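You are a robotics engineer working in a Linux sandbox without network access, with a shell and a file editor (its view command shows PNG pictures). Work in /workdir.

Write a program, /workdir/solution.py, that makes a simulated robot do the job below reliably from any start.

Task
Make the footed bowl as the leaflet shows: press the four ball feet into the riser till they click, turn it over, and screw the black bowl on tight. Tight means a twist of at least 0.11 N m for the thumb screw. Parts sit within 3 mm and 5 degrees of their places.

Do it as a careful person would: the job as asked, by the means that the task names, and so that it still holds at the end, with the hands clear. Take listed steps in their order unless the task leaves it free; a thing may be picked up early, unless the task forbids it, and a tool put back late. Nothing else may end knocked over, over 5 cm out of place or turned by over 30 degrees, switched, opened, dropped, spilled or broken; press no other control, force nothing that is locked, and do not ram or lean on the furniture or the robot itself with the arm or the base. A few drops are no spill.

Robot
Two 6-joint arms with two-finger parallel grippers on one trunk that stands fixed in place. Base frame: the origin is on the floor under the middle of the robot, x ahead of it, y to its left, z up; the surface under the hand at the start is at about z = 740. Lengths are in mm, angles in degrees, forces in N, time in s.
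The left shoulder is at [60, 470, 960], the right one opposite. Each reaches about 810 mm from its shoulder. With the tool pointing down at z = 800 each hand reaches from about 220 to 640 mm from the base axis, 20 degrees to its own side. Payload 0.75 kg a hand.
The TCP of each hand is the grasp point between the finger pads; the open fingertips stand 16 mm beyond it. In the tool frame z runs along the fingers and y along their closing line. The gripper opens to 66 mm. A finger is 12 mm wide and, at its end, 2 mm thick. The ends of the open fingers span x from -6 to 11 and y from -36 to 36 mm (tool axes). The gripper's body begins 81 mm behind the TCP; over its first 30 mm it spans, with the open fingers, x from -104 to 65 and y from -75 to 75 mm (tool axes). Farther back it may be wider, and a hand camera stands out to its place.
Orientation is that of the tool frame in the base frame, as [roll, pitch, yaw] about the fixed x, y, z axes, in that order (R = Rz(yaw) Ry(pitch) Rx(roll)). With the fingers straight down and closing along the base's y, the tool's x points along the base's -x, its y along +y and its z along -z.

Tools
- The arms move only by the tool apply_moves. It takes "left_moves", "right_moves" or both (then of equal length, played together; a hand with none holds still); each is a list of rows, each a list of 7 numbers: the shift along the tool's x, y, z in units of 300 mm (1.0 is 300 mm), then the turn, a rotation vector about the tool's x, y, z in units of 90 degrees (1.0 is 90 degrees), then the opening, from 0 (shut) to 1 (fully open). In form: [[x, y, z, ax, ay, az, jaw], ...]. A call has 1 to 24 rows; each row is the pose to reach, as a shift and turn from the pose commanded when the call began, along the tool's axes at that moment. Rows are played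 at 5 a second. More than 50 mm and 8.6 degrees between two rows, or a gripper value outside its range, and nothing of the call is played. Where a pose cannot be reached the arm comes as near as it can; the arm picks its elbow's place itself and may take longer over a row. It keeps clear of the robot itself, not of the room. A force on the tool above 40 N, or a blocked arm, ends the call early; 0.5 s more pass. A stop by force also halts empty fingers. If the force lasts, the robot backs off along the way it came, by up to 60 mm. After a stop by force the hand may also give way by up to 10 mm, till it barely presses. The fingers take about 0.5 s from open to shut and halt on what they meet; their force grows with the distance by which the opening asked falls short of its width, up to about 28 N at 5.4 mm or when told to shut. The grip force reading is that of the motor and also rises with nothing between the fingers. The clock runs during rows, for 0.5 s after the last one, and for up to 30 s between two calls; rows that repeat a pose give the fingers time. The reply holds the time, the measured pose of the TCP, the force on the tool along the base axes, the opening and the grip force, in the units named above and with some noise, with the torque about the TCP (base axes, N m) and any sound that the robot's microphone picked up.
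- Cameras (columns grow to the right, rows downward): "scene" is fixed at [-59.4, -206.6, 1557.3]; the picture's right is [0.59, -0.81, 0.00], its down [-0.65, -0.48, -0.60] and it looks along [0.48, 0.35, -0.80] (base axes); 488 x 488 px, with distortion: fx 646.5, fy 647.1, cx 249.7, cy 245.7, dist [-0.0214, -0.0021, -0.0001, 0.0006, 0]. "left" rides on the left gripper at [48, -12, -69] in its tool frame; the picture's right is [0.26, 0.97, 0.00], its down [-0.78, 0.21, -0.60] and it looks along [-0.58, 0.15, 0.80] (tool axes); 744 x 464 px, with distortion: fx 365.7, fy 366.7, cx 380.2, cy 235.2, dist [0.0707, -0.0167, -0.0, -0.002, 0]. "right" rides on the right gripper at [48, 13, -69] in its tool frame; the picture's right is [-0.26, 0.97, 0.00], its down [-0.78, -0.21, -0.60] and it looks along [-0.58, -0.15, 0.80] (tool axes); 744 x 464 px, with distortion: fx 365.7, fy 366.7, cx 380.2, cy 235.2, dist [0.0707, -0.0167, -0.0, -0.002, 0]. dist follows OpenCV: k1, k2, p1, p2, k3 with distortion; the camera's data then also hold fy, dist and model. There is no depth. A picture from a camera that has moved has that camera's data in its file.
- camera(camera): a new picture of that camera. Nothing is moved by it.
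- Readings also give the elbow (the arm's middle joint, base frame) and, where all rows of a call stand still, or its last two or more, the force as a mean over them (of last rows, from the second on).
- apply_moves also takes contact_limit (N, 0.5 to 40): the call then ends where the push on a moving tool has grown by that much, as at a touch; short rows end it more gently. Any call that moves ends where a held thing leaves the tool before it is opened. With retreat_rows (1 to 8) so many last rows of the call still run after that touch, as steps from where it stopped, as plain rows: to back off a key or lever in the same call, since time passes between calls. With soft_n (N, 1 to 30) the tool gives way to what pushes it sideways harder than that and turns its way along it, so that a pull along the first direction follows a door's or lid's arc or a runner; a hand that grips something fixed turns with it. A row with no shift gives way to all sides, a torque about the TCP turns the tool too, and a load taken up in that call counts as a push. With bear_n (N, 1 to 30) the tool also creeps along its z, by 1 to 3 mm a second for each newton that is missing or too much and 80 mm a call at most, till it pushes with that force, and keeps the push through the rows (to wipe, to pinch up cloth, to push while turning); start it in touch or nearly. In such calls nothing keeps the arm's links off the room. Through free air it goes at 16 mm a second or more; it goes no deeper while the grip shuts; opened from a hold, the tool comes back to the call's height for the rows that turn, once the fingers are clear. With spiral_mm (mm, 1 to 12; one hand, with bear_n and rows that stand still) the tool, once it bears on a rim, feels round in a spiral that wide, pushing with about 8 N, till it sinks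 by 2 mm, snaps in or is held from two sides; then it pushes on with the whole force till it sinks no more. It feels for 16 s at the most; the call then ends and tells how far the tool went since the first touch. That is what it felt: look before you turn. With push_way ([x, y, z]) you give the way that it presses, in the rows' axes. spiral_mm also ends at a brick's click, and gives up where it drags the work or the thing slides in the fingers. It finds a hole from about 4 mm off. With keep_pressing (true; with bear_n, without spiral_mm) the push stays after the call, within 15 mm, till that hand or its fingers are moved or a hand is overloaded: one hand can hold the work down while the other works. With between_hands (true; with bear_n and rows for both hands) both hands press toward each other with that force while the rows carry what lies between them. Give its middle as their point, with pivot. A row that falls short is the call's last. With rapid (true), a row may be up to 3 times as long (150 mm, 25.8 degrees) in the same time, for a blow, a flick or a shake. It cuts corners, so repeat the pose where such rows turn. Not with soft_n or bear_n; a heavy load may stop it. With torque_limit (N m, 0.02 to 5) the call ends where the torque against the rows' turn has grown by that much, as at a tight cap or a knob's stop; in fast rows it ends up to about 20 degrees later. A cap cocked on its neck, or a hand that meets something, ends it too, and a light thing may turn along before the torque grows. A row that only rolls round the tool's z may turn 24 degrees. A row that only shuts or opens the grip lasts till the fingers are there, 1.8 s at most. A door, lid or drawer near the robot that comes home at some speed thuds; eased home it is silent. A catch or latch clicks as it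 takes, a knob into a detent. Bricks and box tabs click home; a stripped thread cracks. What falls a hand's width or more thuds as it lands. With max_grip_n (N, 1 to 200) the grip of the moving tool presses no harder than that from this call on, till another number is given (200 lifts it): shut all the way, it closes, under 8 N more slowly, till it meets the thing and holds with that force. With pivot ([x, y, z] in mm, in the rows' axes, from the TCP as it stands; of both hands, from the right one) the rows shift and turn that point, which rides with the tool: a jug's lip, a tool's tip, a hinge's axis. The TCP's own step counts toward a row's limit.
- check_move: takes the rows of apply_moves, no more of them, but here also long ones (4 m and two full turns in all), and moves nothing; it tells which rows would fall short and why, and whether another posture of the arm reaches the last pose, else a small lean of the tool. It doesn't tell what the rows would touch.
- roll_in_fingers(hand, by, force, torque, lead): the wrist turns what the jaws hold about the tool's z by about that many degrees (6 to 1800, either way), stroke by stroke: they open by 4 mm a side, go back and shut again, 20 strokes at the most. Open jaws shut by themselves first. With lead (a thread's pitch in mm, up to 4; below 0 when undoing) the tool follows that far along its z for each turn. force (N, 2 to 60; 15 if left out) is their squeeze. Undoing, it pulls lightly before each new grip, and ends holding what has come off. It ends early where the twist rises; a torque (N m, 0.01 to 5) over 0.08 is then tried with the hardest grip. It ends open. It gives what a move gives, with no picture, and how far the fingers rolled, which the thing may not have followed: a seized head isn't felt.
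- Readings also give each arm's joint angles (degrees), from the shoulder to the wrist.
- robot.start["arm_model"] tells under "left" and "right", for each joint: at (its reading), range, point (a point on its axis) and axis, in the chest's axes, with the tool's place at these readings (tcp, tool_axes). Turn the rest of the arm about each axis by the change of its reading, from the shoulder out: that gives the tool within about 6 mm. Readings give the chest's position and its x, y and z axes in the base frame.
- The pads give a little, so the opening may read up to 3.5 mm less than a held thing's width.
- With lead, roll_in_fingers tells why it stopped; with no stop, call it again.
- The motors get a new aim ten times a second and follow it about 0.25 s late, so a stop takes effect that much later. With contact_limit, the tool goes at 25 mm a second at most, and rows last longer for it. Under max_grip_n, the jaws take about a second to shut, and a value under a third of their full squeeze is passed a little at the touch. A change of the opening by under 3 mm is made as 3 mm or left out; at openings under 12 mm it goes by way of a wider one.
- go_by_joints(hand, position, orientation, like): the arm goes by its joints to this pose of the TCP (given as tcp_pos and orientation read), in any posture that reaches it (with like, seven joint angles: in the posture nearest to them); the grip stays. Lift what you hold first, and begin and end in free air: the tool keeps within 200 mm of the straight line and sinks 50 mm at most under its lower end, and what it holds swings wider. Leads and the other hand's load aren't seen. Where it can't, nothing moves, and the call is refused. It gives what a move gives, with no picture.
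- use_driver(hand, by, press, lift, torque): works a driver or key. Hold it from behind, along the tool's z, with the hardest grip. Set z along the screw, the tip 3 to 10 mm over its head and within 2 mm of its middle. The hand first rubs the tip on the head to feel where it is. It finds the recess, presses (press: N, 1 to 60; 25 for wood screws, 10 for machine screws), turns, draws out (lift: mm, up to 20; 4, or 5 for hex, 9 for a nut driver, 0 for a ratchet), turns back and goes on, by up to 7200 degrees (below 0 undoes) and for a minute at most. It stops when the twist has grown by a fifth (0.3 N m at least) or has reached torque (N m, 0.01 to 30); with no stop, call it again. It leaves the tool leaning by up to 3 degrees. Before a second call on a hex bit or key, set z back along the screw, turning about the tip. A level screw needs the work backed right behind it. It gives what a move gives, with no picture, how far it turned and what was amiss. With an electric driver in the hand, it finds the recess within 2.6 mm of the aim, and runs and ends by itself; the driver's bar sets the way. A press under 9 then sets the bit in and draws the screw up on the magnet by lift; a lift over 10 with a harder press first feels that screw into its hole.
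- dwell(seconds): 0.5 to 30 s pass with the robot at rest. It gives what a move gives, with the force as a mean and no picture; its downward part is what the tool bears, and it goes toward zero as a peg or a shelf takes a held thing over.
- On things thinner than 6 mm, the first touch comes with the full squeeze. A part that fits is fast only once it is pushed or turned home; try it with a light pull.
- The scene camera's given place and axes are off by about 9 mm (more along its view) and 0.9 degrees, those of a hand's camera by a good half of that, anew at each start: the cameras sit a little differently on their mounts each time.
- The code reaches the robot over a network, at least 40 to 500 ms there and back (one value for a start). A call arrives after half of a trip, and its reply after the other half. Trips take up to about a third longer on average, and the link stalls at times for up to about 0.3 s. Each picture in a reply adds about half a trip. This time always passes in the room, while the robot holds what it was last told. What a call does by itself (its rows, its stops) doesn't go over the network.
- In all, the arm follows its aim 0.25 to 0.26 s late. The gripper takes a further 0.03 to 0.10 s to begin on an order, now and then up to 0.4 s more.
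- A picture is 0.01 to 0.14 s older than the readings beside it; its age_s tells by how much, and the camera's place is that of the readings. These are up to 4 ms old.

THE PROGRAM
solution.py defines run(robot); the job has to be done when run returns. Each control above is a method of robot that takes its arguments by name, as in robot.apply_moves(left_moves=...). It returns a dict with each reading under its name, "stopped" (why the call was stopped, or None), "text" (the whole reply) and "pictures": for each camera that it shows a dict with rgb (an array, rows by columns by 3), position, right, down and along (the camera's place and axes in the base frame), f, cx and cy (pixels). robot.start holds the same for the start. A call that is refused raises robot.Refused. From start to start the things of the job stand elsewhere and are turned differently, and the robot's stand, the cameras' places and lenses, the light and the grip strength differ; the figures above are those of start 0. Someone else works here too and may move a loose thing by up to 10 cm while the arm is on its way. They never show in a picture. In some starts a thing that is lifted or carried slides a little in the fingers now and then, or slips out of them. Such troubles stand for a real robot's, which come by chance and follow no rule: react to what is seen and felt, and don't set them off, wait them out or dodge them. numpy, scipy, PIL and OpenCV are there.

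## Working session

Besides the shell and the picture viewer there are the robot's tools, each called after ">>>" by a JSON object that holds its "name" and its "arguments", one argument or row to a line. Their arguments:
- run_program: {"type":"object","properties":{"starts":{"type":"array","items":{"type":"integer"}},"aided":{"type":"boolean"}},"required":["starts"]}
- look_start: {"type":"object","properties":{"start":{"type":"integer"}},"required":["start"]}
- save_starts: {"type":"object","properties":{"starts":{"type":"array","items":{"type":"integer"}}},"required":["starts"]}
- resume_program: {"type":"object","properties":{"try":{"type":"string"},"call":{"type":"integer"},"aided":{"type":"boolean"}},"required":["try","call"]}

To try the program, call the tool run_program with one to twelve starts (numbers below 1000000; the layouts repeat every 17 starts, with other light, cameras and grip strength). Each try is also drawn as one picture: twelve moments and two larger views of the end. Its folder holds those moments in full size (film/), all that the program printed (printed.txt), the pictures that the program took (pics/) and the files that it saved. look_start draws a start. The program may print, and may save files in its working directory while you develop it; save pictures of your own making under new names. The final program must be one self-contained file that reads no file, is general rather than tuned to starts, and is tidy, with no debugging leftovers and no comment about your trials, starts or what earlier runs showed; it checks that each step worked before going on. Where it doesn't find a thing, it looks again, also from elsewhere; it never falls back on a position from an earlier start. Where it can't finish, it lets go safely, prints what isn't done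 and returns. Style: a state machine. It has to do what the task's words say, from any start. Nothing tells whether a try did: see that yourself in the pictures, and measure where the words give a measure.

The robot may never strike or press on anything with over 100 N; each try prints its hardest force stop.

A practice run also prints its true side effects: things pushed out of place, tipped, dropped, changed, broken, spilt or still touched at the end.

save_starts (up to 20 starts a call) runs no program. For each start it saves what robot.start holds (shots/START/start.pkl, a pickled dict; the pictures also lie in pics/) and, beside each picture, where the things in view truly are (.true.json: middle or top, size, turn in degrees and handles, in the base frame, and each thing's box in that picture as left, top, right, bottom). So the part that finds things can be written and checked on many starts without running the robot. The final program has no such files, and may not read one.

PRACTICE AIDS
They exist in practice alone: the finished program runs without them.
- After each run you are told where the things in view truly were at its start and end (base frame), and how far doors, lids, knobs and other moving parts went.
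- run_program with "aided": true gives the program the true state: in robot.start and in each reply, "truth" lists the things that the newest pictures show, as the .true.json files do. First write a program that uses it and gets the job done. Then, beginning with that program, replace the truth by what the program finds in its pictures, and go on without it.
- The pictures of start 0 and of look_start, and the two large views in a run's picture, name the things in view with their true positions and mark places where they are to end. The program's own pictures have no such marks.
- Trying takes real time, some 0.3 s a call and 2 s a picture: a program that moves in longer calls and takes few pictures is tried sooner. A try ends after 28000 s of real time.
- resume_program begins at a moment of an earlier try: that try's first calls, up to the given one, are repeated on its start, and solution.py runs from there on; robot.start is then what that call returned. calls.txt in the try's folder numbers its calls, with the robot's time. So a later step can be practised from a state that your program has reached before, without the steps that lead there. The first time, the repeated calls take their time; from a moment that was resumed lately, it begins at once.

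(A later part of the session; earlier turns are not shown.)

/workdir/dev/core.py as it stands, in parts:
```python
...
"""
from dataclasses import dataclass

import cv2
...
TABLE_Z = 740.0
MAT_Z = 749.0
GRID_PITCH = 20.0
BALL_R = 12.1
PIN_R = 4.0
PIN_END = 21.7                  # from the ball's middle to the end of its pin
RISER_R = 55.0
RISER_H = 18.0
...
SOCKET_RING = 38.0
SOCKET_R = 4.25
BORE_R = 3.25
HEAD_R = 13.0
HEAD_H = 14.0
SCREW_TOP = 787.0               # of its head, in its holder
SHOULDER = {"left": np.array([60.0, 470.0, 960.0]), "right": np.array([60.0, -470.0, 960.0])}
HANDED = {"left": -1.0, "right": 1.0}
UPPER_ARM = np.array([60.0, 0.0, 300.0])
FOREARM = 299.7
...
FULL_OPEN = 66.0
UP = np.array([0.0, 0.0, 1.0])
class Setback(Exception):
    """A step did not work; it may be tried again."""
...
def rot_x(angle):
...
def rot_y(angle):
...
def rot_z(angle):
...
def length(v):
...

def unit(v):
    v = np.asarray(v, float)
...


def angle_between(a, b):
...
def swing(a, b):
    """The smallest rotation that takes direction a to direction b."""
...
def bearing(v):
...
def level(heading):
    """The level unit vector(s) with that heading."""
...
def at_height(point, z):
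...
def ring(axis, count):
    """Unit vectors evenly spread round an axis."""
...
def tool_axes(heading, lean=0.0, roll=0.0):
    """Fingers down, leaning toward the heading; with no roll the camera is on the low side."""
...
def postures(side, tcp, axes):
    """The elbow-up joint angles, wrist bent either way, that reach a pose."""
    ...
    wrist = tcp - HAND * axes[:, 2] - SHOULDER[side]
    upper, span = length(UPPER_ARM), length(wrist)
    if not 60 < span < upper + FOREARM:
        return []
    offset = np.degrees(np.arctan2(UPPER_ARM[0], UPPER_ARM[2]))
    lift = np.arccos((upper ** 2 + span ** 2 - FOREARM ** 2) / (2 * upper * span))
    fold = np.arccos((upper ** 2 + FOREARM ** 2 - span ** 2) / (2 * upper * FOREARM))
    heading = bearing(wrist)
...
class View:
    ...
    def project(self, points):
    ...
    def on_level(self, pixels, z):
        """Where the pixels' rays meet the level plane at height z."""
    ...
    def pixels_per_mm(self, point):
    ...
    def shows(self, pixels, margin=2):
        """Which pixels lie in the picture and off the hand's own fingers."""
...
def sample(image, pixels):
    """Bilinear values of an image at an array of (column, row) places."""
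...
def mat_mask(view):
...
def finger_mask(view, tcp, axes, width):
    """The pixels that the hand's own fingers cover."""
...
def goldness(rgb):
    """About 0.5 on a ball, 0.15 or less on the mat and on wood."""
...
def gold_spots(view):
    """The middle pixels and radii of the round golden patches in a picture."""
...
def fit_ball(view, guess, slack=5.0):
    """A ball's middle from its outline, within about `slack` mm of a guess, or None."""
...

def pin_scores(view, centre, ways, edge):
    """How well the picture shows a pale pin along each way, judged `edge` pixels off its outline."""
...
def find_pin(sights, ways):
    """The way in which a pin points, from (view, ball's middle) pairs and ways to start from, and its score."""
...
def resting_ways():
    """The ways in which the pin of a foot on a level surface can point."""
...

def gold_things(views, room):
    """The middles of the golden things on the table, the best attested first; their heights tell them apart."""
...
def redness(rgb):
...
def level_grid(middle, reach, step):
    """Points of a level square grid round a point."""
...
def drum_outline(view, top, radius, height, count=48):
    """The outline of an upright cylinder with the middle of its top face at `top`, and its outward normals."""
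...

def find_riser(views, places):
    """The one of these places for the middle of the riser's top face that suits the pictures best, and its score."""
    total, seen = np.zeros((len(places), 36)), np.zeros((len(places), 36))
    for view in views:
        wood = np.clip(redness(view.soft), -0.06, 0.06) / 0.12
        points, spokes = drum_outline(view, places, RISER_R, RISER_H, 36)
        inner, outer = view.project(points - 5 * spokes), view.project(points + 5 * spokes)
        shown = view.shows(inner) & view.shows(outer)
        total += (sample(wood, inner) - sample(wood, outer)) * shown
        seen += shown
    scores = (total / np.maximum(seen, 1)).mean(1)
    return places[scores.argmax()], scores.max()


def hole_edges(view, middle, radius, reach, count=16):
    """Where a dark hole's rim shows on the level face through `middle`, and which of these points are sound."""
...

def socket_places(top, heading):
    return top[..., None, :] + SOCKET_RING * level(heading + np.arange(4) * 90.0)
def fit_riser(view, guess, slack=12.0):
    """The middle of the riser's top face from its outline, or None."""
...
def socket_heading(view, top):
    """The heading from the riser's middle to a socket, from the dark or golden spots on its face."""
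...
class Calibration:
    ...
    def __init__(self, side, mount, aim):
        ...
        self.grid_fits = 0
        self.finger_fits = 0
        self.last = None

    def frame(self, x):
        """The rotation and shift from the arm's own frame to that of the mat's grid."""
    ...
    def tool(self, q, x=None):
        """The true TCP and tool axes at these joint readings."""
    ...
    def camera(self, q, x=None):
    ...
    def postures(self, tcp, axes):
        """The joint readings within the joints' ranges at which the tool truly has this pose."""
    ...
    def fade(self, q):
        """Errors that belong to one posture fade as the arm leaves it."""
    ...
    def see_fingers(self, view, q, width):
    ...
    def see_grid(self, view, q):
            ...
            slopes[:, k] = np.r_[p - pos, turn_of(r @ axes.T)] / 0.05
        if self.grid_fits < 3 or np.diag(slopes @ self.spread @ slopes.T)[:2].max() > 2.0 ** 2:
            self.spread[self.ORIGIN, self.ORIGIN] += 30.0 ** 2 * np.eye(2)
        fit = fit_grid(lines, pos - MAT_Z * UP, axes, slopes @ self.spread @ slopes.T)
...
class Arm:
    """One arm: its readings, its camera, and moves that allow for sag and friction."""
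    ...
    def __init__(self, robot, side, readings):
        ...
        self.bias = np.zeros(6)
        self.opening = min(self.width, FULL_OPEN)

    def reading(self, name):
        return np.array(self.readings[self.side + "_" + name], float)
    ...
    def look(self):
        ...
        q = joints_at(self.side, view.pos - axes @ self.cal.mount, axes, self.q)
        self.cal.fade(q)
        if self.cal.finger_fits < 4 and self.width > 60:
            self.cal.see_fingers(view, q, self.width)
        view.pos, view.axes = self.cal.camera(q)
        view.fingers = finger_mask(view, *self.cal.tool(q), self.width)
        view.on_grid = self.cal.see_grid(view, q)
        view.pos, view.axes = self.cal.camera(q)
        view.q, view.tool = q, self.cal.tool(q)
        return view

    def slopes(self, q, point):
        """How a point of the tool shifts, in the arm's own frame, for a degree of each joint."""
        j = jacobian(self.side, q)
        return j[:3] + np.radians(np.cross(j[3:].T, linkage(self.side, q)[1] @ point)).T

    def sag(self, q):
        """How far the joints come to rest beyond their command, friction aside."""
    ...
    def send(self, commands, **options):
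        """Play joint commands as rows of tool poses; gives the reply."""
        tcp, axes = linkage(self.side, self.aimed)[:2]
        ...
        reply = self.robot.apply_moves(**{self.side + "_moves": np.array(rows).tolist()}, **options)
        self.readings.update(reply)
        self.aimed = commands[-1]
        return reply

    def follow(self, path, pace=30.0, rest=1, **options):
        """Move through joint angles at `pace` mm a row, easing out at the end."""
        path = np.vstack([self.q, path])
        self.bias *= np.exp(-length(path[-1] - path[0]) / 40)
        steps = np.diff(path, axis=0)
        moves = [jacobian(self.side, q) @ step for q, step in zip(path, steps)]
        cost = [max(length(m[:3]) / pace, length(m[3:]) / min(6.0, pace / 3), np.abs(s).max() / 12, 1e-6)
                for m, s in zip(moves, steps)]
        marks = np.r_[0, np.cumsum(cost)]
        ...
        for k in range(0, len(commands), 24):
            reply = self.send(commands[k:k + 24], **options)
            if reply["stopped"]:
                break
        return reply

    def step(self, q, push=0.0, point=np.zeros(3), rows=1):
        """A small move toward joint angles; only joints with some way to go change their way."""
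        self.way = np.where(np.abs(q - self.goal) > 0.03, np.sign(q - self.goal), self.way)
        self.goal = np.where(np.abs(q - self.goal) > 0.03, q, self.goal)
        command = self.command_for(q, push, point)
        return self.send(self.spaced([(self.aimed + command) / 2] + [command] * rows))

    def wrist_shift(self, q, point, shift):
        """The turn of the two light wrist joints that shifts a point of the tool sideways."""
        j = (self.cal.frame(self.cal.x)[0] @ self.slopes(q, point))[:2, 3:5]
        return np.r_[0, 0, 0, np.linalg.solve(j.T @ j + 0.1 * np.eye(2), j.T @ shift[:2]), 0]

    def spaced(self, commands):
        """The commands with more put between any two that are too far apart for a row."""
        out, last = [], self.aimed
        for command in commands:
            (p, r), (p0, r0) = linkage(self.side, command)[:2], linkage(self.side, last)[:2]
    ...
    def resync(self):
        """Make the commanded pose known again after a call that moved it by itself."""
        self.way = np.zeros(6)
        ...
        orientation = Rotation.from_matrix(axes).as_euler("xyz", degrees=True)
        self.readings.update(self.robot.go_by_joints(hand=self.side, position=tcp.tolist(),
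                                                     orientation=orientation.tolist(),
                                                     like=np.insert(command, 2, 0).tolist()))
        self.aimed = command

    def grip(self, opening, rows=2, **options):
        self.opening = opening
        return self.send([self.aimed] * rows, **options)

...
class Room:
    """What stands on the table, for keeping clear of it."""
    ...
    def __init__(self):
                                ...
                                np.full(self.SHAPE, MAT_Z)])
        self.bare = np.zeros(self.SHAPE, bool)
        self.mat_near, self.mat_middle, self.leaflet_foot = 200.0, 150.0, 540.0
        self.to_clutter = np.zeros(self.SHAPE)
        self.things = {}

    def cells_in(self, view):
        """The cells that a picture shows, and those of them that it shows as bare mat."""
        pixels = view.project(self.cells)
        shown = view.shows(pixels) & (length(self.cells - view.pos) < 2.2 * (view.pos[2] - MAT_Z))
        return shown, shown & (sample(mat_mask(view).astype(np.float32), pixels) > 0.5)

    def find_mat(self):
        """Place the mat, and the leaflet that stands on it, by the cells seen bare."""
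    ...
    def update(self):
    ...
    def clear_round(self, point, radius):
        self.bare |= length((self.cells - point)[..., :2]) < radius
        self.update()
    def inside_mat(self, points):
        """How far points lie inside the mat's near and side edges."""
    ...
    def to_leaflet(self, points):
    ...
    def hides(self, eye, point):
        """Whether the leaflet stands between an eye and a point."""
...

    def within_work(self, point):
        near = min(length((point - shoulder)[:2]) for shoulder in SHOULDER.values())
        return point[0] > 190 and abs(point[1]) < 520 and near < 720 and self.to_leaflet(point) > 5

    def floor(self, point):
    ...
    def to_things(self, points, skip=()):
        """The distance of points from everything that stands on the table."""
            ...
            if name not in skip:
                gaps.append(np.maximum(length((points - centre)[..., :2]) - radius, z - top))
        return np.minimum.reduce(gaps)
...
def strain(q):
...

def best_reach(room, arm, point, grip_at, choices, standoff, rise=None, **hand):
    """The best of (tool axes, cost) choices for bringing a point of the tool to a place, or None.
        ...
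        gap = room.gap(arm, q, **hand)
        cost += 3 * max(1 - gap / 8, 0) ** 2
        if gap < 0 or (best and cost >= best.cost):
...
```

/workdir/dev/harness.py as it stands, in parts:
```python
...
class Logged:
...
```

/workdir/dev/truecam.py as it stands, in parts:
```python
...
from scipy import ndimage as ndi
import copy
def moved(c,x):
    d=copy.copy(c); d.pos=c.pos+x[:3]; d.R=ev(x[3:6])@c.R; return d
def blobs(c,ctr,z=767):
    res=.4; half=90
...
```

View /workdir/tmp/a.png

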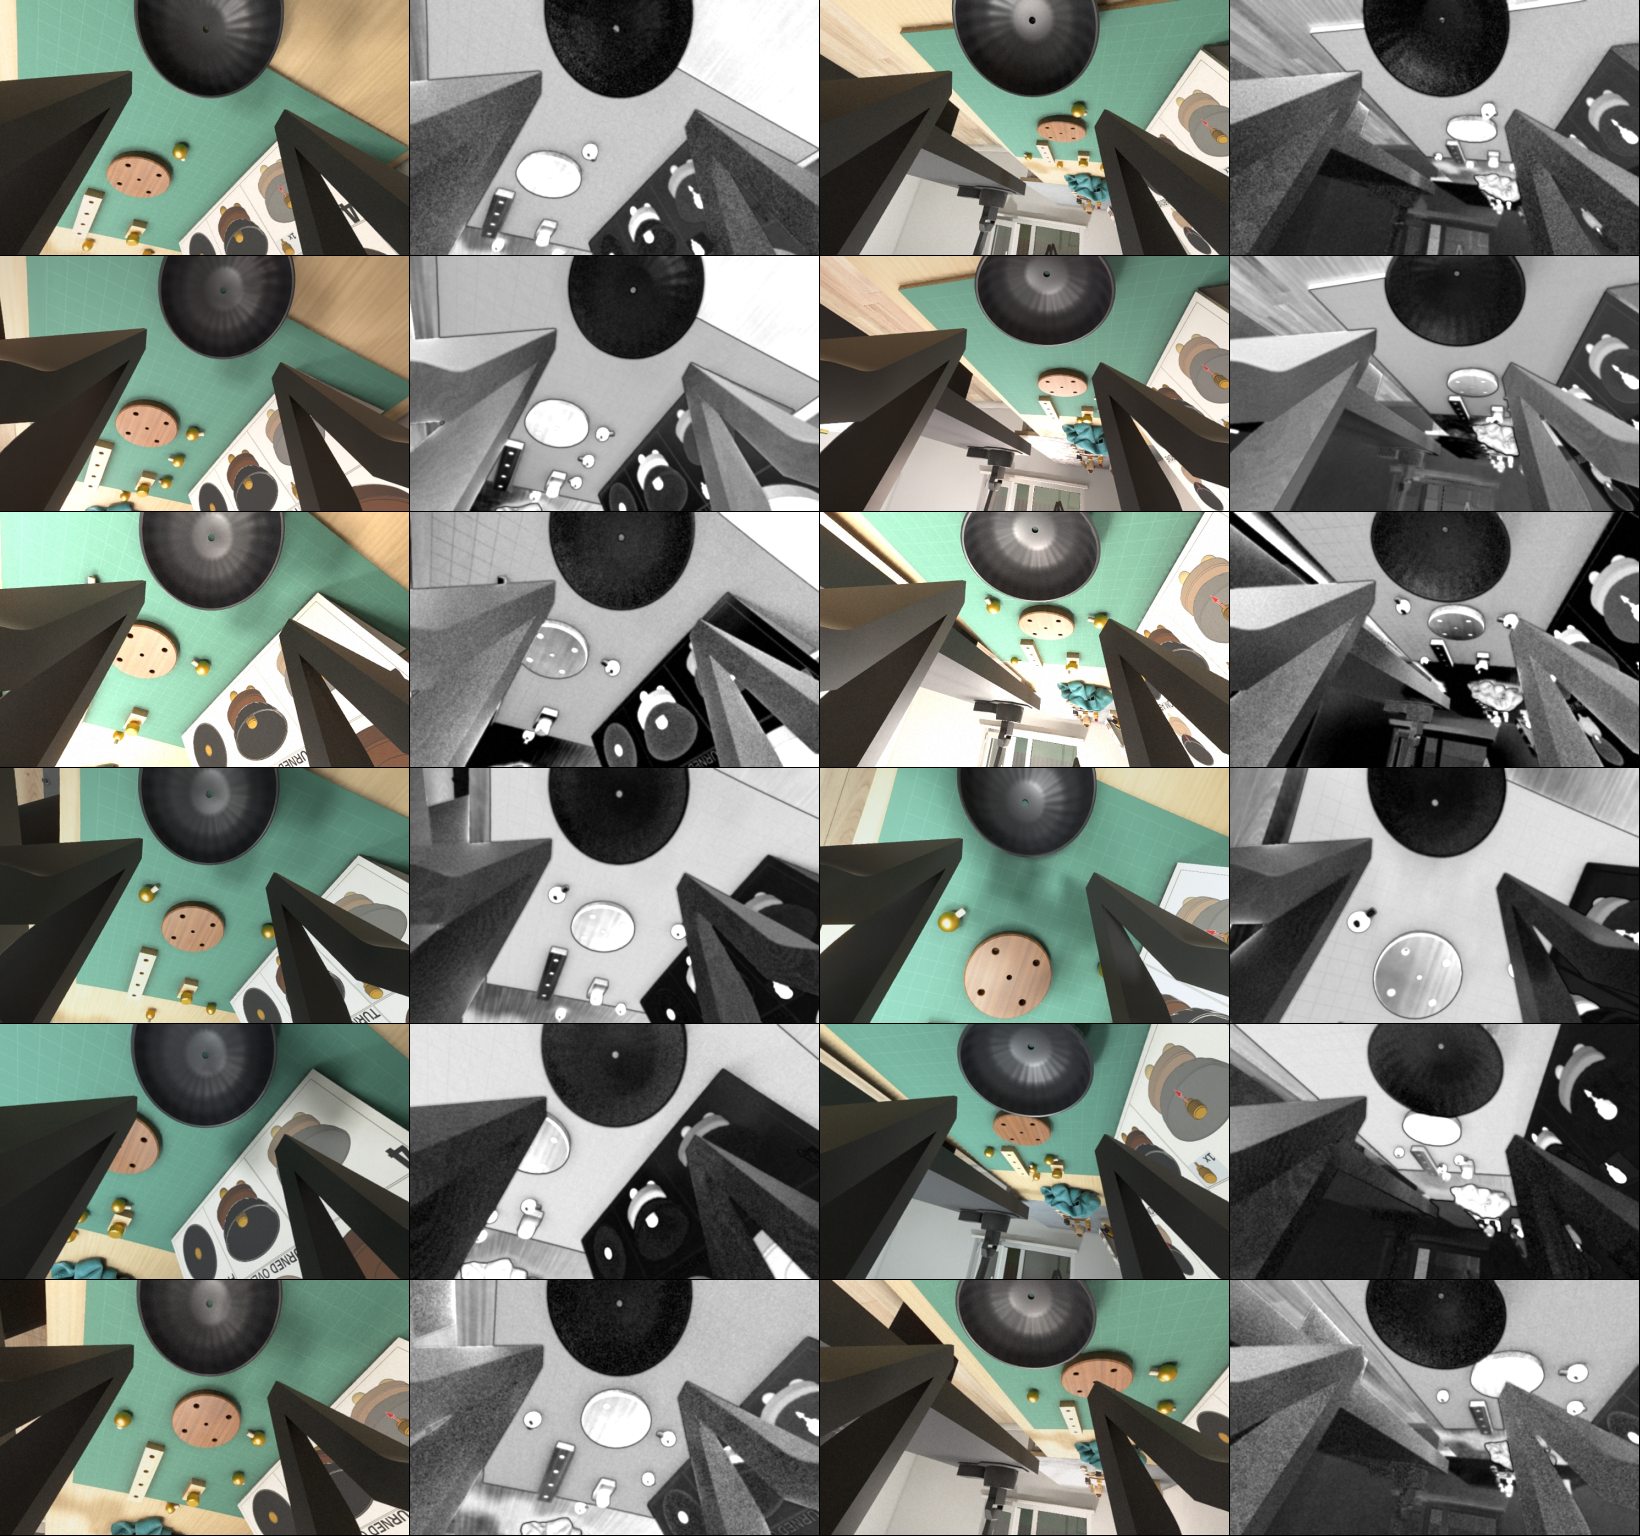

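```bash
cd /workdir && python3 - <<'E'
import re
def sub(path,a,b):
    s=open(path).read(); assert s.count(a)==1,(path,a,s.count(a)); open(path,'w').write(s.replace(a,b))
P='parts/'
sub(P+'10_base.py','from dataclasses import dataclass\n','import copy\nfrom dataclasses import dataclass\nfrom enum import Enum, auto\n')
sub(P+'10_base.py','SOCKET_R = 4.25\nBORE_R = 3.25\n','SOCKET_R = 4.4\nBORE_R = 3.4\nSEATED = 11.0                   # from the riser\'s face to the middle of a fitted ball\nBOWL_R = 68.0\nBOWL_H = 50.0\n')
# gold things: each patch is explained once
s=open(P+'30_things.py').read()
s=s[:s.index('def gold_things')]+'''def gold_things(views, room, known=()):
    """The middles of the golden things besides the known ones; their heights tell feet from the screw."""
    golds = [goldness(view.soft) for view in views]

    def votes(point):
        cast = []
        for view, gold in zip(views, golds):
            spokes = ring(point - view.pos, 12)
            inner, outer = view.project(point + 8 * spokes), view.project(point + 19 * spokes)
            if view.shows(inner).all() and length(point - view.pos) < 480 and not room.hides(view.pos, point):
                cast.append((view.pos, np.clip(sample(gold, inner) - sample(gold, outer), -0.1, 0.25).mean() - 0.1))
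        return cast

    def support(guess):
        point, cast = guess
        return sum(vote for eye, vote in cast
                   if all(length(np.cross(unit(point - eye), other - eye)) > 18 for other in found))

    found, guesses = list(known), []
    for view in views:
        for pixel, radius in gold_spots(view):
            for z in (room.floor(view.on_level(pixel, MAT_Z + BALL_R)) + BALL_R, SCREW_TOP - HEAD_H / 2):
                point = view.on_level(pixel, z)
                if 7 < radius / view.pixels_per_mm(point) < 19 and room.within_work(point):
                    guesses.append((point, votes(point)))
    while guesses and support(best := max(guesses, key=support)) > 0.06:
        found.append(best[0])
    return found[len(known):]

'''
open(P+'30_things.py','w').write(s)
sub(P+'32_riser.py','''def find_riser(views, places):
    """The one of these places for the middle of the riser's top face that suits the pictures best, and its score."""
    total, seen = np.zeros((len(places), 36)), np.zeros((len(places), 36))
    for view in views:
        wood = np.clip(redness(view.soft), -0.06, 0.06) / 0.12
        points, spokes = drum_outline(view, places, RISER_R, RISER_H, 36)
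        inner, outer = view.project(points - 5 * spokes), view.project(points + 5 * spokes)
        shown = view.shows(inner) & view.shows(outer)
        total += (sample(wood, inner) - sample(wood, outer)) * shown
        seen += shown
    scores = (total / np.maximum(seen, 1)).mean(1)
    return places[scores.argmax()], scores.max()
''','''def find_drum(views, places, likeness, radius, height, margin):
    """The one of these places for the top of an upright cylinder that suits the pictures best, and its score."""
    total, seen = np.zeros((len(places), 36)), np.zeros((len(places), 36))
    for view in views:
        image = likeness(view.soft)
        points, spokes = drum_outline(view, places, radius, height, 36)
        inner, outer = view.project(points - margin * spokes), view.project(points + margin * spokes)
        shown = view.shows(inner) & view.shows(outer) & (length(points - view.pos) < 450)
        total += (sample(image, inner) - sample(image, outer)) * shown
        seen += shown
    scores = (total / np.maximum(seen, 1)).mean(1)
    return places[scores.argmax()], scores.max()


def find_riser(views, places):
    return find_drum(views, places, lambda rgb: np.clip(redness(rgb), -0.06, 0.06) / 0.12, RISER_R, RISER_H, 5)
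''')
sub(P+'32_riser.py','''def socket_places(''','''def fit_hole(view, guess, radius):
    """The middle of a dark hole in a level face, within 3 mm of a guess, or None."""
    middle = guess
    for reach in (2.5, 1.2):
        edges, sound = hole_edges(view, middle, radius, reach, 24)
        if sound.sum() < 13:
            return None
        fit = least_squares(lambda c: np.r_[length(edges[sound, :2] - c[:2]) - c[2], c[2] - radius],
                            [*middle[:2], radius], loss="cauchy", f_scale=0.2)
        middle = at_height(fit.x, guess[2])
    return middle if np.sum(np.abs(fit.fun) < 0.5) >= 12 and abs(fit.x[2] - radius) < 0.9 else None


def socket_places(''')
s=open(P+'32_riser.py').read().rstrip()+'\n\n'; open(P+'32_riser.py','w').write(s)
open(P+'34_bowl.py','w').write('''
# ---------------------------------------------------------------------- bowl

def colourfulness(rgb):
    top = rgb.max(-1)
    return (top - rgb.min(-1)) / (top + 30)


def blackness(rgb):
    return np.clip((0.18 - colourfulness(rgb)) / 0.08, 0, 1) * (rgb.max(-1) < 190)


def find_bowl(views, places):
    return find_drum(views, places, blackness, BOWL_R, 0.0, 10)

''')
A=P+'40_arm.py'
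sub(A,'''        self.finger_fits = 0
        self.last = None
''','''        self.finger_fits = 0
        self.settled = False
        self.last = None
''')
sub(A,'''        if self.grid_fits < 3 or np.diag(slopes @ self.spread @ slopes.T)[:2].max() > 2.0 ** 2:
''','''        if not self.settled:
''')
sub(A,'''        self.opening = min(self.width, FULL_OPEN)
''','''        self.opening = min(self.width, FULL_OPEN)
        self.astray, self.clicked = False, False
''')
sub(A,'''        self.cal.fade(q)
        if self.cal.finger_fits < 4 and self.width > 60:
            self.cal.see_fingers(view, q, self.width)
        view.pos, view.axes = self.cal.camera(q)
        view.fingers = finger_mask(view, *self.cal.tool(q), self.width)
        view.on_grid = self.cal.see_grid(view, q)
        view.pos, view.axes = self.cal.camera(q)
        view.q, view.tool = q, self.cal.tool(q)
        return view
''','''        if self.cal.finger_fits < 4 and self.width > 60:
            self.cal.see_fingers(view, q, self.width)
        view.q, (view.pos, view.axes) = q, self.cal.camera(q)
        view.fingers = finger_mask(view, *self.cal.tool(q), self.width)
        self.place(view)
        return view

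    def place(self, view):
        """Give a picture its camera's true pose, learning from the grid in it."""
        self.cal.fade(view.q)
        view.on_grid = self.cal.see_grid(view, view.q)
        view.pos, view.axes = self.cal.camera(view.q)
        view.tool = self.cal.tool(view.q)
''')
sub(A,'''        self.readings.update(reply)
        self.aimed = commands[-1]
        return reply
''','''        self.aimed = commands[-1]
        self.take(reply)

    def take(self, reply):
        self.readings.update(reply)
        self.clicked |= any(line.startswith("heard") and ("snap" in line or "click" in line)
                            for line in reply["text"].splitlines())
        if reply["stopped"]:
            self.astray = True
            raise Setback(reply["stopped"])
''')
sub(A,'"""Play joint commands as rows of tool poses; gives the reply."""','"""Play joint commands as rows of tool poses."""')
sub(A,'''            reply = self.send(commands[k:k + 24], **options)
            if reply["stopped"]:
                break
        return reply
''','''            self.send(commands[k:k + 24], **options)

    def glide(self, tcp, axes, pace=15.0):
        """Move the tool straight to a pose."""
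        self.follow(self.line_to(tcp, axes), pace)

    def shift(self, by, pace=15.0):
        tcp, axes = self.pose()
        self.glide(tcp + by, axes, pace)

    def line_to(self, tcp, axes):
        path = line_path(self, self.q, tcp, axes)
        if path is None:
            raise Setback("a pose is out of the arm's reach")
        return path

    def where(self, point):
        """The place of a point that is given in the tool's frame."""
        tcp, axes = self.pose()
        return tcp + axes @ point
''')
sub(A,"        return self.send(self.spaced([(self.aimed + command) / 2] + [command] * rows))","        self.send(self.spaced([(self.aimed + command) / 2] + [command] * rows))")
sub(A,"        return self.send([self.aimed] * rows, **options)","        self.send([self.aimed] * rows, **options)")
sub(A,'''        self.readings.update(self.robot.go_by_joints(hand=self.side, position=tcp.tolist(),
                                                     orientation=orientation.tolist(),
                                                     like=np.insert(command, 2, 0).tolist()))
        self.aimed = command
''','''        self.take(self.robot.go_by_joints(hand=self.side, position=tcp.tolist(), orientation=orientation.tolist(),
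                                          like=np.insert(command, 2, 0).tolist()))
        self.aimed, self.astray = command, False
''')
R=P+'50_room.py'
sub(R,'''        self.bare = np.zeros(self.SHAPE, bool)
        self.mat_near, self.mat_middle, self.leaflet_foot = 200.0, 150.0, 540.0
''','''        self.bare, self.shown = np.zeros(self.SHAPE, bool), np.zeros(self.SHAPE, bool)
        self.mat_near, self.mat_middle, self.leaflet_foot = 200.0, 150.0, 540.0
''')
sub(R,'''    def cells_in(self, view):
        """The cells that a picture shows, and those of them that it shows as bare mat."""
        pixels = view.project(self.cells)
        shown = view.shows(pixels) & (length(self.cells - view.pos) < 2.2 * (view.pos[2] - MAT_Z))
        return shown, shown & (sample(mat_mask(view).astype(np.float32), pixels) > 0.5)
''','''    def cells_in(self, views):
        """The cells that some pictures show, and those of them that one shows as bare mat."""
        shown, bare = np.zeros(self.SHAPE, bool), np.zeros(self.SHAPE, bool)
        for view in views:
            pixels = view.project(self.cells)
            here = view.shows(pixels) & (length(self.cells - view.pos) < 2.2 * (view.pos[2] - MAT_Z))
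            shown |= here
            bare |= here & (sample(mat_mask(view).astype(np.float32), pixels) > 0.5)
        return shown, bare

    def take_in(self, views):
        shown, bare = self.cells_in(views)
        self.shown |= shown
        self.bare |= bare
        self.update()

    def offset_of(self, views):
        """The shift by whole squares of the grid that makes these pictures agree with the earlier ones."""
        maps = np.array(self.cells_in(views))

        def clash(squares):
            shown, bare = np.roll(maps, np.multiply(squares, round(GRID_PITCH / self.CELL)), (1, 2))
            both = shown & self.shown
            return np.sum(both & (bare != self.bare)) / (np.sum(both & bare & self.bare) + 1)

        print("clash", sorted((round(clash((i, j)), 3), i, j) for i in range(-4, 5) for j in range(-4, 5))[:3])  #dev
        return GRID_PITCH * np.array(min(((i, j) for i in range(-4, 5) for j in range(-4, 5)), key=clash))
''')
sub(R,'''    def within_work(self, point):
        near = min(length((point - shoulder)[:2]) for shoulder in SHOULDER.values())
        return point[0] > 190 and abs(point[1]) < 520 and near < 720 and self.to_leaflet(point) > 5
''','''    def within_work(self, points):
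        near = np.minimum(*(span(points, shoulder) for shoulder in SHOULDER.values()))
        return ((points[..., 0] > self.STAND_FRONT) & (np.abs(points[..., 1]) < 520) & (near < 700)
                & (self.to_leaflet(points) > 5))
''')
sub(R,"np.maximum(length((points - centre)[..., :2]) - radius, z - top)","np.maximum(span(points, centre) - radius, z - top)")
sub(R,"length((self.cells - point)[..., :2]) < radius","span(self.cells, point) < radius")
sub(P+'10_base.py','''def unit(v):''','''def span(a, b):
    """The level distance between points."""
    return length((a - b)[..., :2])


def unit(v):''')
sub(P+'10_base.py','upper, span = length(UPPER_ARM), length(wrist)\n    if not 60 < span <','upper, far = length(UPPER_ARM), length(wrist)\n    if not 60 < far <')
sub(P+'10_base.py','(upper ** 2 + span ** 2 - FOREARM ** 2) / (2 * upper * span)','(upper ** 2 + far ** 2 - FOREARM ** 2) / (2 * upper * far)')
sub(P+'10_base.py','FOREARM ** 2 - span ** 2','FOREARM ** 2 - far ** 2')
s=open(R).read().rstrip()+'\n\n'; open(R,'w').write(s)
E
cat > parts/60_job.py <<'E'

# ------------------------------------------------------------------- the job

BALL_GRIP = np.array([4.0, 0.0, 9.0])           # where a ball sits between the fingers
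CLEAR_SIGHT = unit([-0.27, 0.0, 0.96])          # the camera's line of sight that passes over the fingertips
LEVEL_GRIPS = [(tool_axes(heading, lean, roll), lean) for heading in range(0, 360, 15)
               for lean in (0, 12, 24, 36, 45) for roll in (0, 180) if lean or not roll]
FIRST_LOOKS = [(380, 130, 1000, 0, -10), (300, 100, 990, -10, -12), (400, 200, 960, -80, 10),
               (450, 150, 990, 0, 0), (400, 150, 960, 70, 0), (330, 60, 940, -45, 15)]


class State(Enum):
    SURVEY = auto()
    CHECK_RISER = auto()
    TAKE_FOOT = auto()
    LAY_FOOT = auto()
    FIT_FOOT = auto()
    TURN_OVER = auto()
    RECOVER = auto()
    DONE = auto()


@dataclass
class Hold:
    """What a hand holds: its middle and its pointing way in the tool's frame, and balls that bound it."""
    arm: Arm
    name: str
    centre: np.ndarray
    way: np.ndarray
    load: np.ndarray


class Job:
    """The state machine: each state is the method of its name, and returns the next state."""

    def __init__(self, robot):
        readings = dict(robot.start)
        self.robot, self.room = robot, Room()
        self.left, self.right = Arm(robot, "left", readings), Arm(robot, "right", readings)
        self.parked = set()
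        self.held = None
        self.surveys = 0
        self.feet, self.mishaps = [], []
        self.riser, self.heading, self.filled = None, 0.0, np.zeros(4, bool)
        self.turned = False

    # ---- moving and looking

    def travel(self, arm, goal, pace=40.0, **hand):
        """Bring an arm to a posture through free air, with the other arm out of the way."""
        self.park(self.right if arm is self.left else self.left)
        self.parked.discard(arm.side)
        self.move(arm, goal, pace, **hand)

    def move(self, arm, goal, pace, **hand):
        if self.held and self.held.arm is arm:
            hand["load"] = self.held.load
        path = free_path(self.room, arm, arm.q, goal, **hand)
        if path is None:
            raise Setback("no free way for the %s arm" % arm.side)
        arm.follow(path, pace)

    def park(self, arm):
        if arm.side not in self.parked:
            self.move(arm, self.lookout(arm, 380, 470, 1040, 0, 0), 40.0)
            self.parked.add(arm.side)

    @staticmethod
    def lookout(arm, x, y, z, heading, lean):
        """The posture for a pose given as the left arm's, mirrored for the right one, or None."""
        s = -HANDED[arm.side]
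        options = postures(arm.side, np.array([x, s * y, z], float), tool_axes(s * heading, lean))
        return min((q for q in options if strain(q) < 2), key=lambda q: abs(q[3]), default=None)

    def look_at(self, arm, point, distance, unlike=None):
        """A picture of a place from that far off; if an earlier one is given, from another side."""
        choices = [(axes, lean / 30) for axes, lean in LEVEL_GRIPS if lean < 40]
        if unlike:
            choices = [(axes, cost + max(35 - angle_between(axes @ CLEAR_SIGHT, point - unlike.pos), 0) / 5)
                       for axes, cost in choices]
        reach = best_reach(self.room, arm, point, arm.cal.mount + distance * CLEAR_SIGHT, choices, 1.0,
                           opening=FULL_OPEN, margin=20)
        if reach is None:
            raise Setback("no place to look from")
        arm.opening = FULL_OPEN
        self.travel(arm, reach.way_in[-1], opening=FULL_OPEN)
        view = arm.look()
        self.room.take_in([view])
        self.notice_bowl(view)
        return view

    def notice_bowl(self, view):
        """Keep track of the bowl, in case it has been moved."""
        if "bowl" in self.room.things:
            old = self.room.things["bowl"][0]
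            places = level_grid(old, 120, 8.0)
            rim, score = find_bowl([view], places[self.room.to_leaflet(places) > 40])
            if score > 0.45 and span(rim, old) > 20:
                print("bowl moved", old, rim, score)  #dev
                self.note_bowl(rim)

    def note_bowl(self, rim):
        tilted = self.room.inside_mat(rim) < 25
        self.room.things["bowl"] = (rim, BOWL_R + 5, rim[2] + (20 if tilted else 2))

    def note_riser(self, top):
        self.riser = top
        self.room.clear_round(top, RISER_R + 6)
        self.room.things["riser"] = (top, RISER_R, top[2])
        for k, socket in enumerate(socket_places(top, self.heading)):
            self.room.things.pop(("fitted", k), None)
            if self.filled[k] and not self.turned:
                self.room.things["fitted", k] = (socket, BALL_R, socket[2] + SEATED + BALL_R)

    def note_feet(self, feet):
        self.feet = feet
        for k in range(12):
            self.room.things.pop(("foot", k), None)
        for k, centre in enumerate(feet[:12]):
            self.room.things["foot", k] = (centre, BALL_R + 1, centre[2] + BALL_R)

    # ---- finding everything

    def survey(self):
        """Look over the whole table with both hands and place everything on it."""
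        room, views = self.room, []
        wanted = np.full(room.SHAPE, 2.0)
        for arm in (self.left, self.right):
            own = self.sweep(arm, wanted)
            if not arm.cal.settled:
                self.settle(arm, own)
            views += own
        room.shown, room.bare = room.cells_in(views)
        room.find_mat()
        places = room.cells[::2, ::2].reshape(-1, 3)
        places = places[room.within_work(places)]
        top, score = find_riser(views, places[room.inside_mat(places) > 20] + RISER_H * UP)
        print("riser", top, score)  #dev
        if score < 0.4:
            raise Setback("the riser was not seen")
        rim, score = find_bowl(views, places[::2] + BOWL_H * UP)
        print("bowl", rim, score)  #dev
        if score > 0.4:
            self.note_bowl(rim)
        self.note_riser(top)
        gold = [p for p in gold_things(views, room) if span(p, top) > RISER_R + 5]
        print("gold", *gold)  #dev
        self.note_feet([p for p in gold if p[2] < SCREW_TOP - HEAD_H])
        for head in [p for p in gold if p[2] > SCREW_TOP - HEAD_H][:1]:
            room.things["screw"] = (at_height(head, SCREW_TOP), HEAD_R + 2, SCREW_TOP)
        self.surveys += 1
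        return State.CHECK_RISER

    def sweep(self, arm, wanted):
        """Pictures from above, each chosen to show the most of what is still wanted on the arm's side."""
        arm.opening, views = FULL_OPEN, []
        for pose in [] if arm.cal.settled else FIRST_LOOKS:
            self.travel(arm, self.lookout(arm, *pose))
            views.append(arm.look())
        if not views:
            self.travel(arm, self.lookout(arm, *FIRST_LOOKS[self.surveys % len(FIRST_LOOKS)]))
            views.append(arm.look())
        cells, wanted = self.room.cells[::8, ::8], wanted[::8, ::8]
        work = self.room.within_work(cells - [60, 0, 0] * np.array(not self.left.cal.settled))
        work &= (span(cells, SHOULDER[arm.side]) < 640) & (cells[..., 0] > 220) & (np.abs(cells[..., 1]) < 440)
        clear = cv2.distanceTransform(np.pad(~views[0].fingers, 1).astype(np.uint8), cv2.DIST_L2, 3)[1:-1, 1:-1]

        def covered(q):
            view = copy.copy(views[0])
            view.pos, view.axes = arm.cal.camera(q)
            return (sample(clear, view.project(cells)) > 20) & (length(cells - view.pos) < 1.5 * (view.pos[2] - MAT_Z))

        for view in views:
            wanted -= covered(view.q)
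        slip = 27 * (self.surveys % 3)
        options = [self.lookout(arm, x + slip, y + slip, 990, heading, lean) for x in (270, 350, 430)
                   for y in range(20, 480, 90) for heading in range(-90, 91, 45) for lean in (-15, 0, 15)]
        options = [(q, covered(q)) for q in options if q is not None and self.room.gap(arm, q) > 40]
        for _ in range(8):
            need = np.maximum(wanted, 0) ** 2 * work
            q, seen = max(options, key=lambda o: np.sum(need * o[1]) / (1 + np.abs(o[0] - arm.q).max() / 500)
                          * min(length(arm.cal.camera(o[0])[0] - view.pos) / 60 for view in views).clip(0, 1))
            if np.sum(need * seen) < 25:
                break
            self.travel(arm, q)
            views.append(arm.look())
            wanted -= seen
        print(arm.side, len(views), "views", sum(v.on_grid for v in views), "on grid", arm.cal.finger_fits, "unseen", np.sum((wanted > 1) * work), np.sum((wanted > 0) * work))  #dev
        return views

    def settle(self, arm, views):
        """Fix an arm's frame to the mat's grid, the right arm's to the same square as the left's."""
        for view in views:
            arm.place(view)
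        if sum(view.on_grid for view in views) < 3:
            raise Setback("the mat's grid was not made out")
        arm.cal.settled = True
        for view in views:
            view.pos, view.axes = arm.cal.camera(view.q)
        if arm is self.right:
            arm.cal.x[arm.cal.ORIGIN] -= self.room.offset_of(views)
        for view in views:
            arm.place(view)
        self.room.take_in(views)
        self.room.find_mat()

    # ---- the feet

    def check_riser(self):
        """Measure the riser and see which of its sockets are filled."""
        view = self.look_at(self.left, self.riser, 215)
        top = fit_riser(view, self.riser)
        if top is None:
            raise Setback("the riser is not where it was")
        bore = fit_hole(view, top, BORE_R)
        top = top if bore is None else bore
        heading = socket_heading(view, top)
        if heading is None:
            raise Setback("the riser's sockets were not made out")
        self.heading = heading
        self.filled = np.array([has_ball(view, socket + SEATED * UP) for socket in socket_places(top, heading)])
        self.note_riser(top)
        print("riser", top, heading, self.filled, bore is not None)  #dev
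        return State.TURN_OVER if self.filled.all() else State.TAKE_FOOT

    def fitting_grasp(self, centre, way, skip=()):
        """The left hand's grasp of a lying foot from behind, with which it can be fitted at once, or None."""
        tilt = angle_between(way, -UP)
        choices = [(tool_axes(bearing(way), lean, 180), (tilt - lean - 45) / 8)
                   for lean in range(24, 41, 2) if 40 < tilt - lean < 57]
        reach = best_reach(self.room, self.left, centre, BALL_GRIP, choices, 55, opening=40, skip=skip)
        return reach if reach and reach.gap > 2 and reach.cost < 5 else None

    def carrying_grasp(self, centre, way, skip):
        """The arm and the best grasp by which to lay a foot anew."""
        choices = [(axes, lean / 40 + 3 * (way @ axes[:, 1]) ** 2 + max(angle_between(way, axes[:, 2]) - 125, 0) / 8)
                   for axes, lean in LEVEL_GRIPS if abs(way @ axes[:, 1]) < 0.65]
        options = [(arm, best_reach(self.room, arm, centre, BALL_GRIP, choices, 55, opening=40, skip=skip))
                   for arm in (self.left, self.right)]
        options = [(arm, reach) for arm, reach in options if reach]
        if not options:
            raise Setback("a foot lies where no hand can take it")
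        return min(options, key=lambda o: o[1].cost + 0.7 * (o[0] is self.right))

    def sight_foot(self, view, guess):
        """The middle of the lying foot that a picture shows near a place."""
        spots = [view.on_level(pixel, guess[2]) for pixel, _ in gold_spots(view)]
        spot = min(spots, key=lambda p: span(p, guess), default=None)
        centre = None if spot is None or span(spot, guess) > 18 else fit_ball(view, spot)
        if centre is None:
            raise Setback("a foot is not where it was")
        floor = min((MAT_Z, TABLE_Z), key=lambda z: abs(z + BALL_R - centre[2]))
        if abs(self.room.inside_mat(centre)) > 15:
            floor = self.room.floor(centre)
        return view.on_level(view.project(centre), floor + BALL_R)

    def take_foot(self):
        """Pick up the next loose foot, to fit it if it lies well and else to lay it anew."""
        if not self.feet:
            raise Setback("no loose foot was seen")
        index = min(range(len(self.feet)), key=lambda k: span(self.feet[k], SHOULDER["left"])
                    + 500 * sum(span(self.feet[k], place) < 20 for place in self.mishaps))
        centre, name = self.feet[index], ("foot", index)
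        self.mishaps.append(centre)
        arm = self.left if span(centre, SHOULDER["left"]) < max(span(centre, SHOULDER["right"]), 620) else self.right
        sights = []
        for _ in range(2):
            view = self.look_at(arm, centre, 160, unlike=sights[0][0] if sights else None)
            centre = self.sight_foot(view, centre)
            sights.append((view, centre))
        way, score = find_pin(sights, resting_ways())
        self.room.things[name] = (centre, BALL_R + 1, centre[2] + BALL_R)
        self.room.clear_round(centre, BALL_R + 4)
        self.room.clear_round(centre + 17 * way, PIN_R + 5)
        reach = self.fitting_grasp(centre, way, [name]) if centre[2] > MAT_Z + BALL_R - 1 else None
        fitting = reach is not None
        arm, reach = (self.left, reach) if fitting else self.carrying_grasp(centre, way, [name])
        print("foot", centre, "tilt %.0f heading %.0f score %.1f" % (angle_between(way, -UP), bearing(way), score), arm.side, "fit" if fitting else "carry", "lean %.0f gap %.1f cost %.1f" % (angle_between(reach.axes[:, 2], -UP), reach.gap, reach.cost))  #dev
        self.grasp_foot(arm, reach, centre, way, name)
        self.mishaps.pop()
        self.note_feet(self.feet[:index] + self.feet[index + 1:])
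        if fitting and self.measure_pin():
            return State.FIT_FOOT
        return State.LAY_FOOT

    def grasp_foot(self, arm, reach, centre, way, name):
        arm.opening = 40
        self.travel(arm, reach.way_in[0], opening=40)
        centre = self.sight_foot(arm.look(), centre)
        axes = reach.axes
        arm.glide(centre - axes @ (BALL_GRIP + [0, 0, 18]), axes, 12)
        centre = self.sight_foot(arm.look(), centre)
        self.close_in(arm, axes, BALL_GRIP, centre)
        arm.grip(0, 3)
        if not 20 < arm.width < 25.5:
            raise Setback("the fingers missed the foot")
        view = arm.look()
        tcp, axes = view.tool
        seen = fit_ball(view, centre)
        ball = BALL_GRIP if seen is None else (view.on_level(view.project(seen), centre[2]) - tcp) @ axes
        print("   held at", ball, arm.width, seen is not None)  #dev
        self.held = Hold(arm, "foot", ball, way @ axes, np.array([[*ball, BALL_R], [*(ball + 18 * way @ axes), PIN_R]]))
        arm.shift(50 * UP)

    def close_in(self, arm, axes, point, target):
        """Bring a point of the tool exactly to a place near by."""
        arm.glide(target - axes @ point, axes, 8)
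        goal = arm.goal
        for _ in range(2):
            miss = target - arm.where(point)
            if length(miss) < 1.2:
                break
            tcp, now = arm.pose()
            goal = goal + 0.8 * (arm.line_to(tcp + miss, now)[-1] - arm.q)
            arm.step(goal)

    def measure_pin(self):
        """See how the held foot's pin points; true if it can be fitted so."""
        held = self.held
        view = held.arm.look()
        tcp, axes = view.tool
        seen = fit_ball(view, tcp + axes @ held.centre)
        if seen is None:
            return False
        ways = np.array([axes @ rot_x(side) @ rot_y(lean) @ UP for lean in range(15, 75, 3) for side in range(-21, 22, 3)])
        way, score = find_pin([(view, seen)], ways)
        held.centre = (view.pos + unit(seen - view.pos) * length(tcp + axes @ held.centre - view.pos) - tcp) @ axes
        held.way = way @ axes
        held.load[1, :3] = held.centre + 18 * held.way
        print("   in hand", held.centre, (seen - tcp) @ axes, "alpha %.1f side %.1f score %.1f" % (angle_between(held.way, UP), np.degrees(np.arcsin(held.way[1])), score))  #dev
        return score > 0.5 and angle_between(held.way, UP) < 61 and abs(held.way[1]) < 0.2

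    def lay_foot(self):
        """Lay the held foot on a free part of the mat, its pin pointing away from the left shoulder."""
        room, held = self.room, self.held
        arm, here = held.arm, held.arm.where(held.centre)
        spots = room.cells[::12, ::12].reshape(-1, 3) + BALL_R * UP
        spots = spots[(room.inside_mat(spots) > 30) & (room.to_things(spots - 20 * UP) > 42) & room.within_work(spots)]
        costs = (span(spots, here) / 300 + np.maximum(span(spots, SHOULDER["left"]) - 560, 0) / 40
                 + np.maximum(span(spots, SHOULDER[arm.side]) - 560, 0) / 50)
        best = None
        for cost, spot in sorted(zip(costs, spots), key=lambda o: o[0])[:25]:
            if best and cost > best[0] - 1:
                break
            ways = [rot_z(bearing(spot - SHOULDER["left"]) + swerve) @ rot_y(100) @ UP for swerve in range(-75, 76, 15)]
            good = [self.fitting_grasp(spot, way) is not None for way in ways]
            ways = [way for k, way in enumerate(ways[1:-1]) if all(good[k:k + 3])]
            choices = [(axes, lean / 60 + min((angle_between(axes @ held.way, way) for way in ways), default=90) / 12)
                       for axes, lean in LEVEL_GRIPS if angle_between(axes @ held.way, -UP) > 70]
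            reach = best_reach(room, arm, spot, held.centre, choices, 45, rise=True, opening=36)
            if reach and (not best or cost + reach.cost < best[0]):
                best = cost + reach.cost, spot, reach
        if best is None:
            raise Setback("no free place for a foot")
        _, spot, reach = best
        print("   lay at", spot, "cost %.1f lean %.0f tilt %.0f heading %.0f" % (best[0], angle_between(reach.axes[:, 2], -UP), angle_between(reach.axes @ held.way, -UP), bearing(reach.axes @ held.way)))  #dev
        self.travel(arm, reach.way_in[0], 25.0)
        self.notice_bowl(arm.look())
        self.close_in(arm, reach.axes, held.centre, spot + 0.5 * UP)
        self.let_go(36)
        self.note_feet(self.feet + [spot])
        return State.TAKE_FOOT

    def let_go(self, opening, back=45.0):
        """Open the holding hand and draw it back along its fingers."""
        arm, self.held = self.held.arm, None
        arm.grip(opening, 3)
        arm.shift(-back * arm.pose()[1][:, 2])

    def fit_foot(self):
        """Set the held foot's pin into an empty socket and press it till it clicks."""
        room, held = self.room, self.held
        arm, tip = held.arm, held.centre + PIN_END * held.way
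        choices = [(rot_z(heading) @ swing(held.way, -UP), 0) for heading in range(0, 360, 10)]
        options = []
        for k, socket in enumerate(socket_places(self.riser, self.heading)):
            reach = None if self.filled[k] else best_reach(room, arm, socket + SEATED * UP, held.centre, choices, 45,
                                                           rise=True, opening=32, skip=["riser"])
            if reach:
                options.append((reach.cost - span(socket, SHOULDER[arm.side]) / 20, socket, reach))
        if not options:
            raise Setback("no socket can be reached with this foot")
        _, socket, reach = min(options, key=lambda o: o[0])
        self.travel(arm, reach.way_in[0], 25.0)
        for height in (14, 9):
            seen = fit_hole(arm.look(), socket, SOCKET_R)
            print("   socket", socket, seen, "gap %.1f cost %.1f" % (reach.gap, reach.cost))  #dev
            if seen is None and height == 14:
                raise Setback("the socket is not where it was")
            socket = socket if seen is None else seen
            arm.glide(socket + height * UP - reach.axes @ tip, reach.axes, 6)
        arm.clicked = False
        goal = self.feel_in(arm, reach.axes, tip, socket, 4.0)
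        for push in range(6, 37, 3):
            arm.step(goal, push, held.centre)
            if arm.clicked:
                break
        print("   pushed", push, arm.clicked, arm.where(tip) - socket)  #dev
        arm.step(goal)
        self.let_go(34)
        if not arm.clicked:
            raise Setback("a foot did not click")
        return State.CHECK_RISER

    def feel_in(self, arm, axes, tip, mouth, depth):
        """Lower a tip into a hole, feeling round for it if need be; gives the posture to press on from."""
        trim = np.zeros(6)

        def aim(target, push):
            goal = arm.line_to(target - axes @ tip, axes)[-1] + trim
            arm.step(goal, push, tip)
            return 0.8 * arm.wrist_shift(arm.q, tip, target - arm.where(tip))

        for height in (6, 4, 2.5, 2, 0.5, -1):
            trim += aim(mouth + height * UP, 0)
        for k in range(26):
            if arm.where(tip)[2] < mouth[2] - depth:
                break
            trim += aim(mouth + 0.72 * np.sqrt(k) * level(175 * np.sqrt(k)) - 2 * UP, 2)
        else:
            raise Setback("the hole was not found")
        print("   in after", k, arm.where(tip) - mouth)  #dev
        for _ in range(4):
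            height = arm.where(tip)[2]
            aim(at_height(mouth, height - 2), 3)
            if height - arm.where(tip)[2] < 0.5:
                break
        return arm.line_to(at_height(mouth, arm.where(tip)[2] - 1) - axes @ tip, axes)[-1] + trim

    def turn_over(self):
        return State.DONE

    # ---- setbacks

    def recover(self):
        """Get the hands clear, put down what they hold, and look afresh."""
        for arm in (self.left, self.right):
            if arm.astray:
                arm.aimed = arm.q - arm.sag(arm.q)
            holding = self.held is not None and self.held.arm is arm
            if holding and arm.width < 15:
                self.held, holding = None, False
            if arm.pose()[0][2] < MAT_Z + 70:
                if not holding:
                    arm.grip(max(arm.opening, min(arm.width + 10, FULL_OPEN)), 3)
                arm.shift(50 * (UP if holding else unit(UP - arm.pose()[1][:, 2])))
            if arm.astray:
                arm.resync()
        if self.held:
            self.lay_foot()
        return State.SURVEY

    def run(self):
        state, setbacks = State.SURVEY, 0
        while state is not State.DONE and setbacks < 6:
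            self.entering(state)  #dev
            try:
                state = getattr(self, state.name.lower())()
            except (Setback, self.robot.Refused) as trouble:
                print("Setback in %s: %s" % (state.name, trouble))
                state, setbacks = State.RECOVER, setbacks + 1


def run(robot):
    Job(robot).run()
E
python3 - <<'E'
def sub(path,a,b):
    s=open(path).read(); assert s.count(a)==1,(path,a,s.count(a)); open(path,'w').write(s.replace(a,b))
P='/workdir/parts/'
sub(P+'30_things.py','def pin_scores(','''def has_ball(view, centre):
    return bool(np.median(goldness(sample(view.soft, view.project(centre + 8 * ring(centre - view.pos, 16))))) > 0.3)


def pin_scores(''')
sub(P+'50_room.py','standoff, rise=None, **hand):','standoff, rise=False, margin=8.0, **hand):')
sub(P+'50_room.py','max(1 - gap / 8, 0)','max(1 - gap / margin, 0)')
E
cat > dev/build.py <<'E'
import glob,sys,re
src=''.join(open(f).read() for f in sorted(glob.glob('/workdir/parts/*.py'))).rstrip()+'\n'
open('/workdir/dev/core.py','w').write(src)
if len(sys.argv)>1:
    if sys.argv[1]=='final':
        src=''.join(l for l in src.splitlines(True) if not l.rstrip().endswith('#dev'))
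    else:
        src+='\n\n'+open('/workdir/dev/tail.py').read()+'\n'+'\n'.join(sys.argv[2:])+'\n'
    open('/workdir/solution.py','w').write(src)
E
cat > dev/tail.py <<'E'
import sys; sys.path.insert(0,'/workdir/dev')
from harness import Logged, snap, unsnap
import traceback, time
np.set_printoptions(precision=1,suppress=True,linewidth=200)
RESUME=None; STOP=None; JOB=[None]
_look=Arm.look
def look(arm):
    v=_look(arm); w=copy.copy(v); w.rgb=v.rgb.astype(np.uint8); del w.soft, w.light
    f=sys._getframe(1); tag=f.f_code.co_name+'<'+f.f_back.f_code.co_name
    arm.robot.note('view',dict(tag=tag,side=arm.side,v=w.__dict__,truth=arm.robot.truth,width=arm.width,n=arm.robot.n,frame=arm.cal.frame(arm.cal.x),fits=(arm.cal.grid_fits,arm.cal.finger_fits))); return v
Arm.look=look
class Halt(Exception): pass
def entering(job,state):
    n=job.robot.n; print('--',state.name,'#%d'%n,'t%.0f'%job.robot.t); snap('%03d_%s.state'%(n,state.name),job,globals())
    if state.name==STOP: raise Halt
Job.entering=entering
def run(robot):
    robot=Logged(robot)
    if RESUME:
        job=unsnap('/workdir/runs/'+RESUME+'.state',globals(),robot); robot.n=int(RESUME.split('/')[1][:3])
        for k,v in Job(robot).__dict__.items(): job.__dict__.setdefault(k,v)
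        first=State[RESUME.split('/')[1][4:]]; real=job.survey
        def once(): del job.survey; return first
        job.survey=once
    else: job=Job(robot)
    try: EXPERIMENT(job) if 'EXPERIMENT' in globals() else job.run()
    except Halt: pass
    except Exception: print(traceback.format_exc()[-900:])
E
python3 dev/build.py dev && python3 -c "
import sys; sys.path.insert(0,'dev'); import core; print('ok')"; python3 --version
```

```text
ok
Python 3.13.15
```

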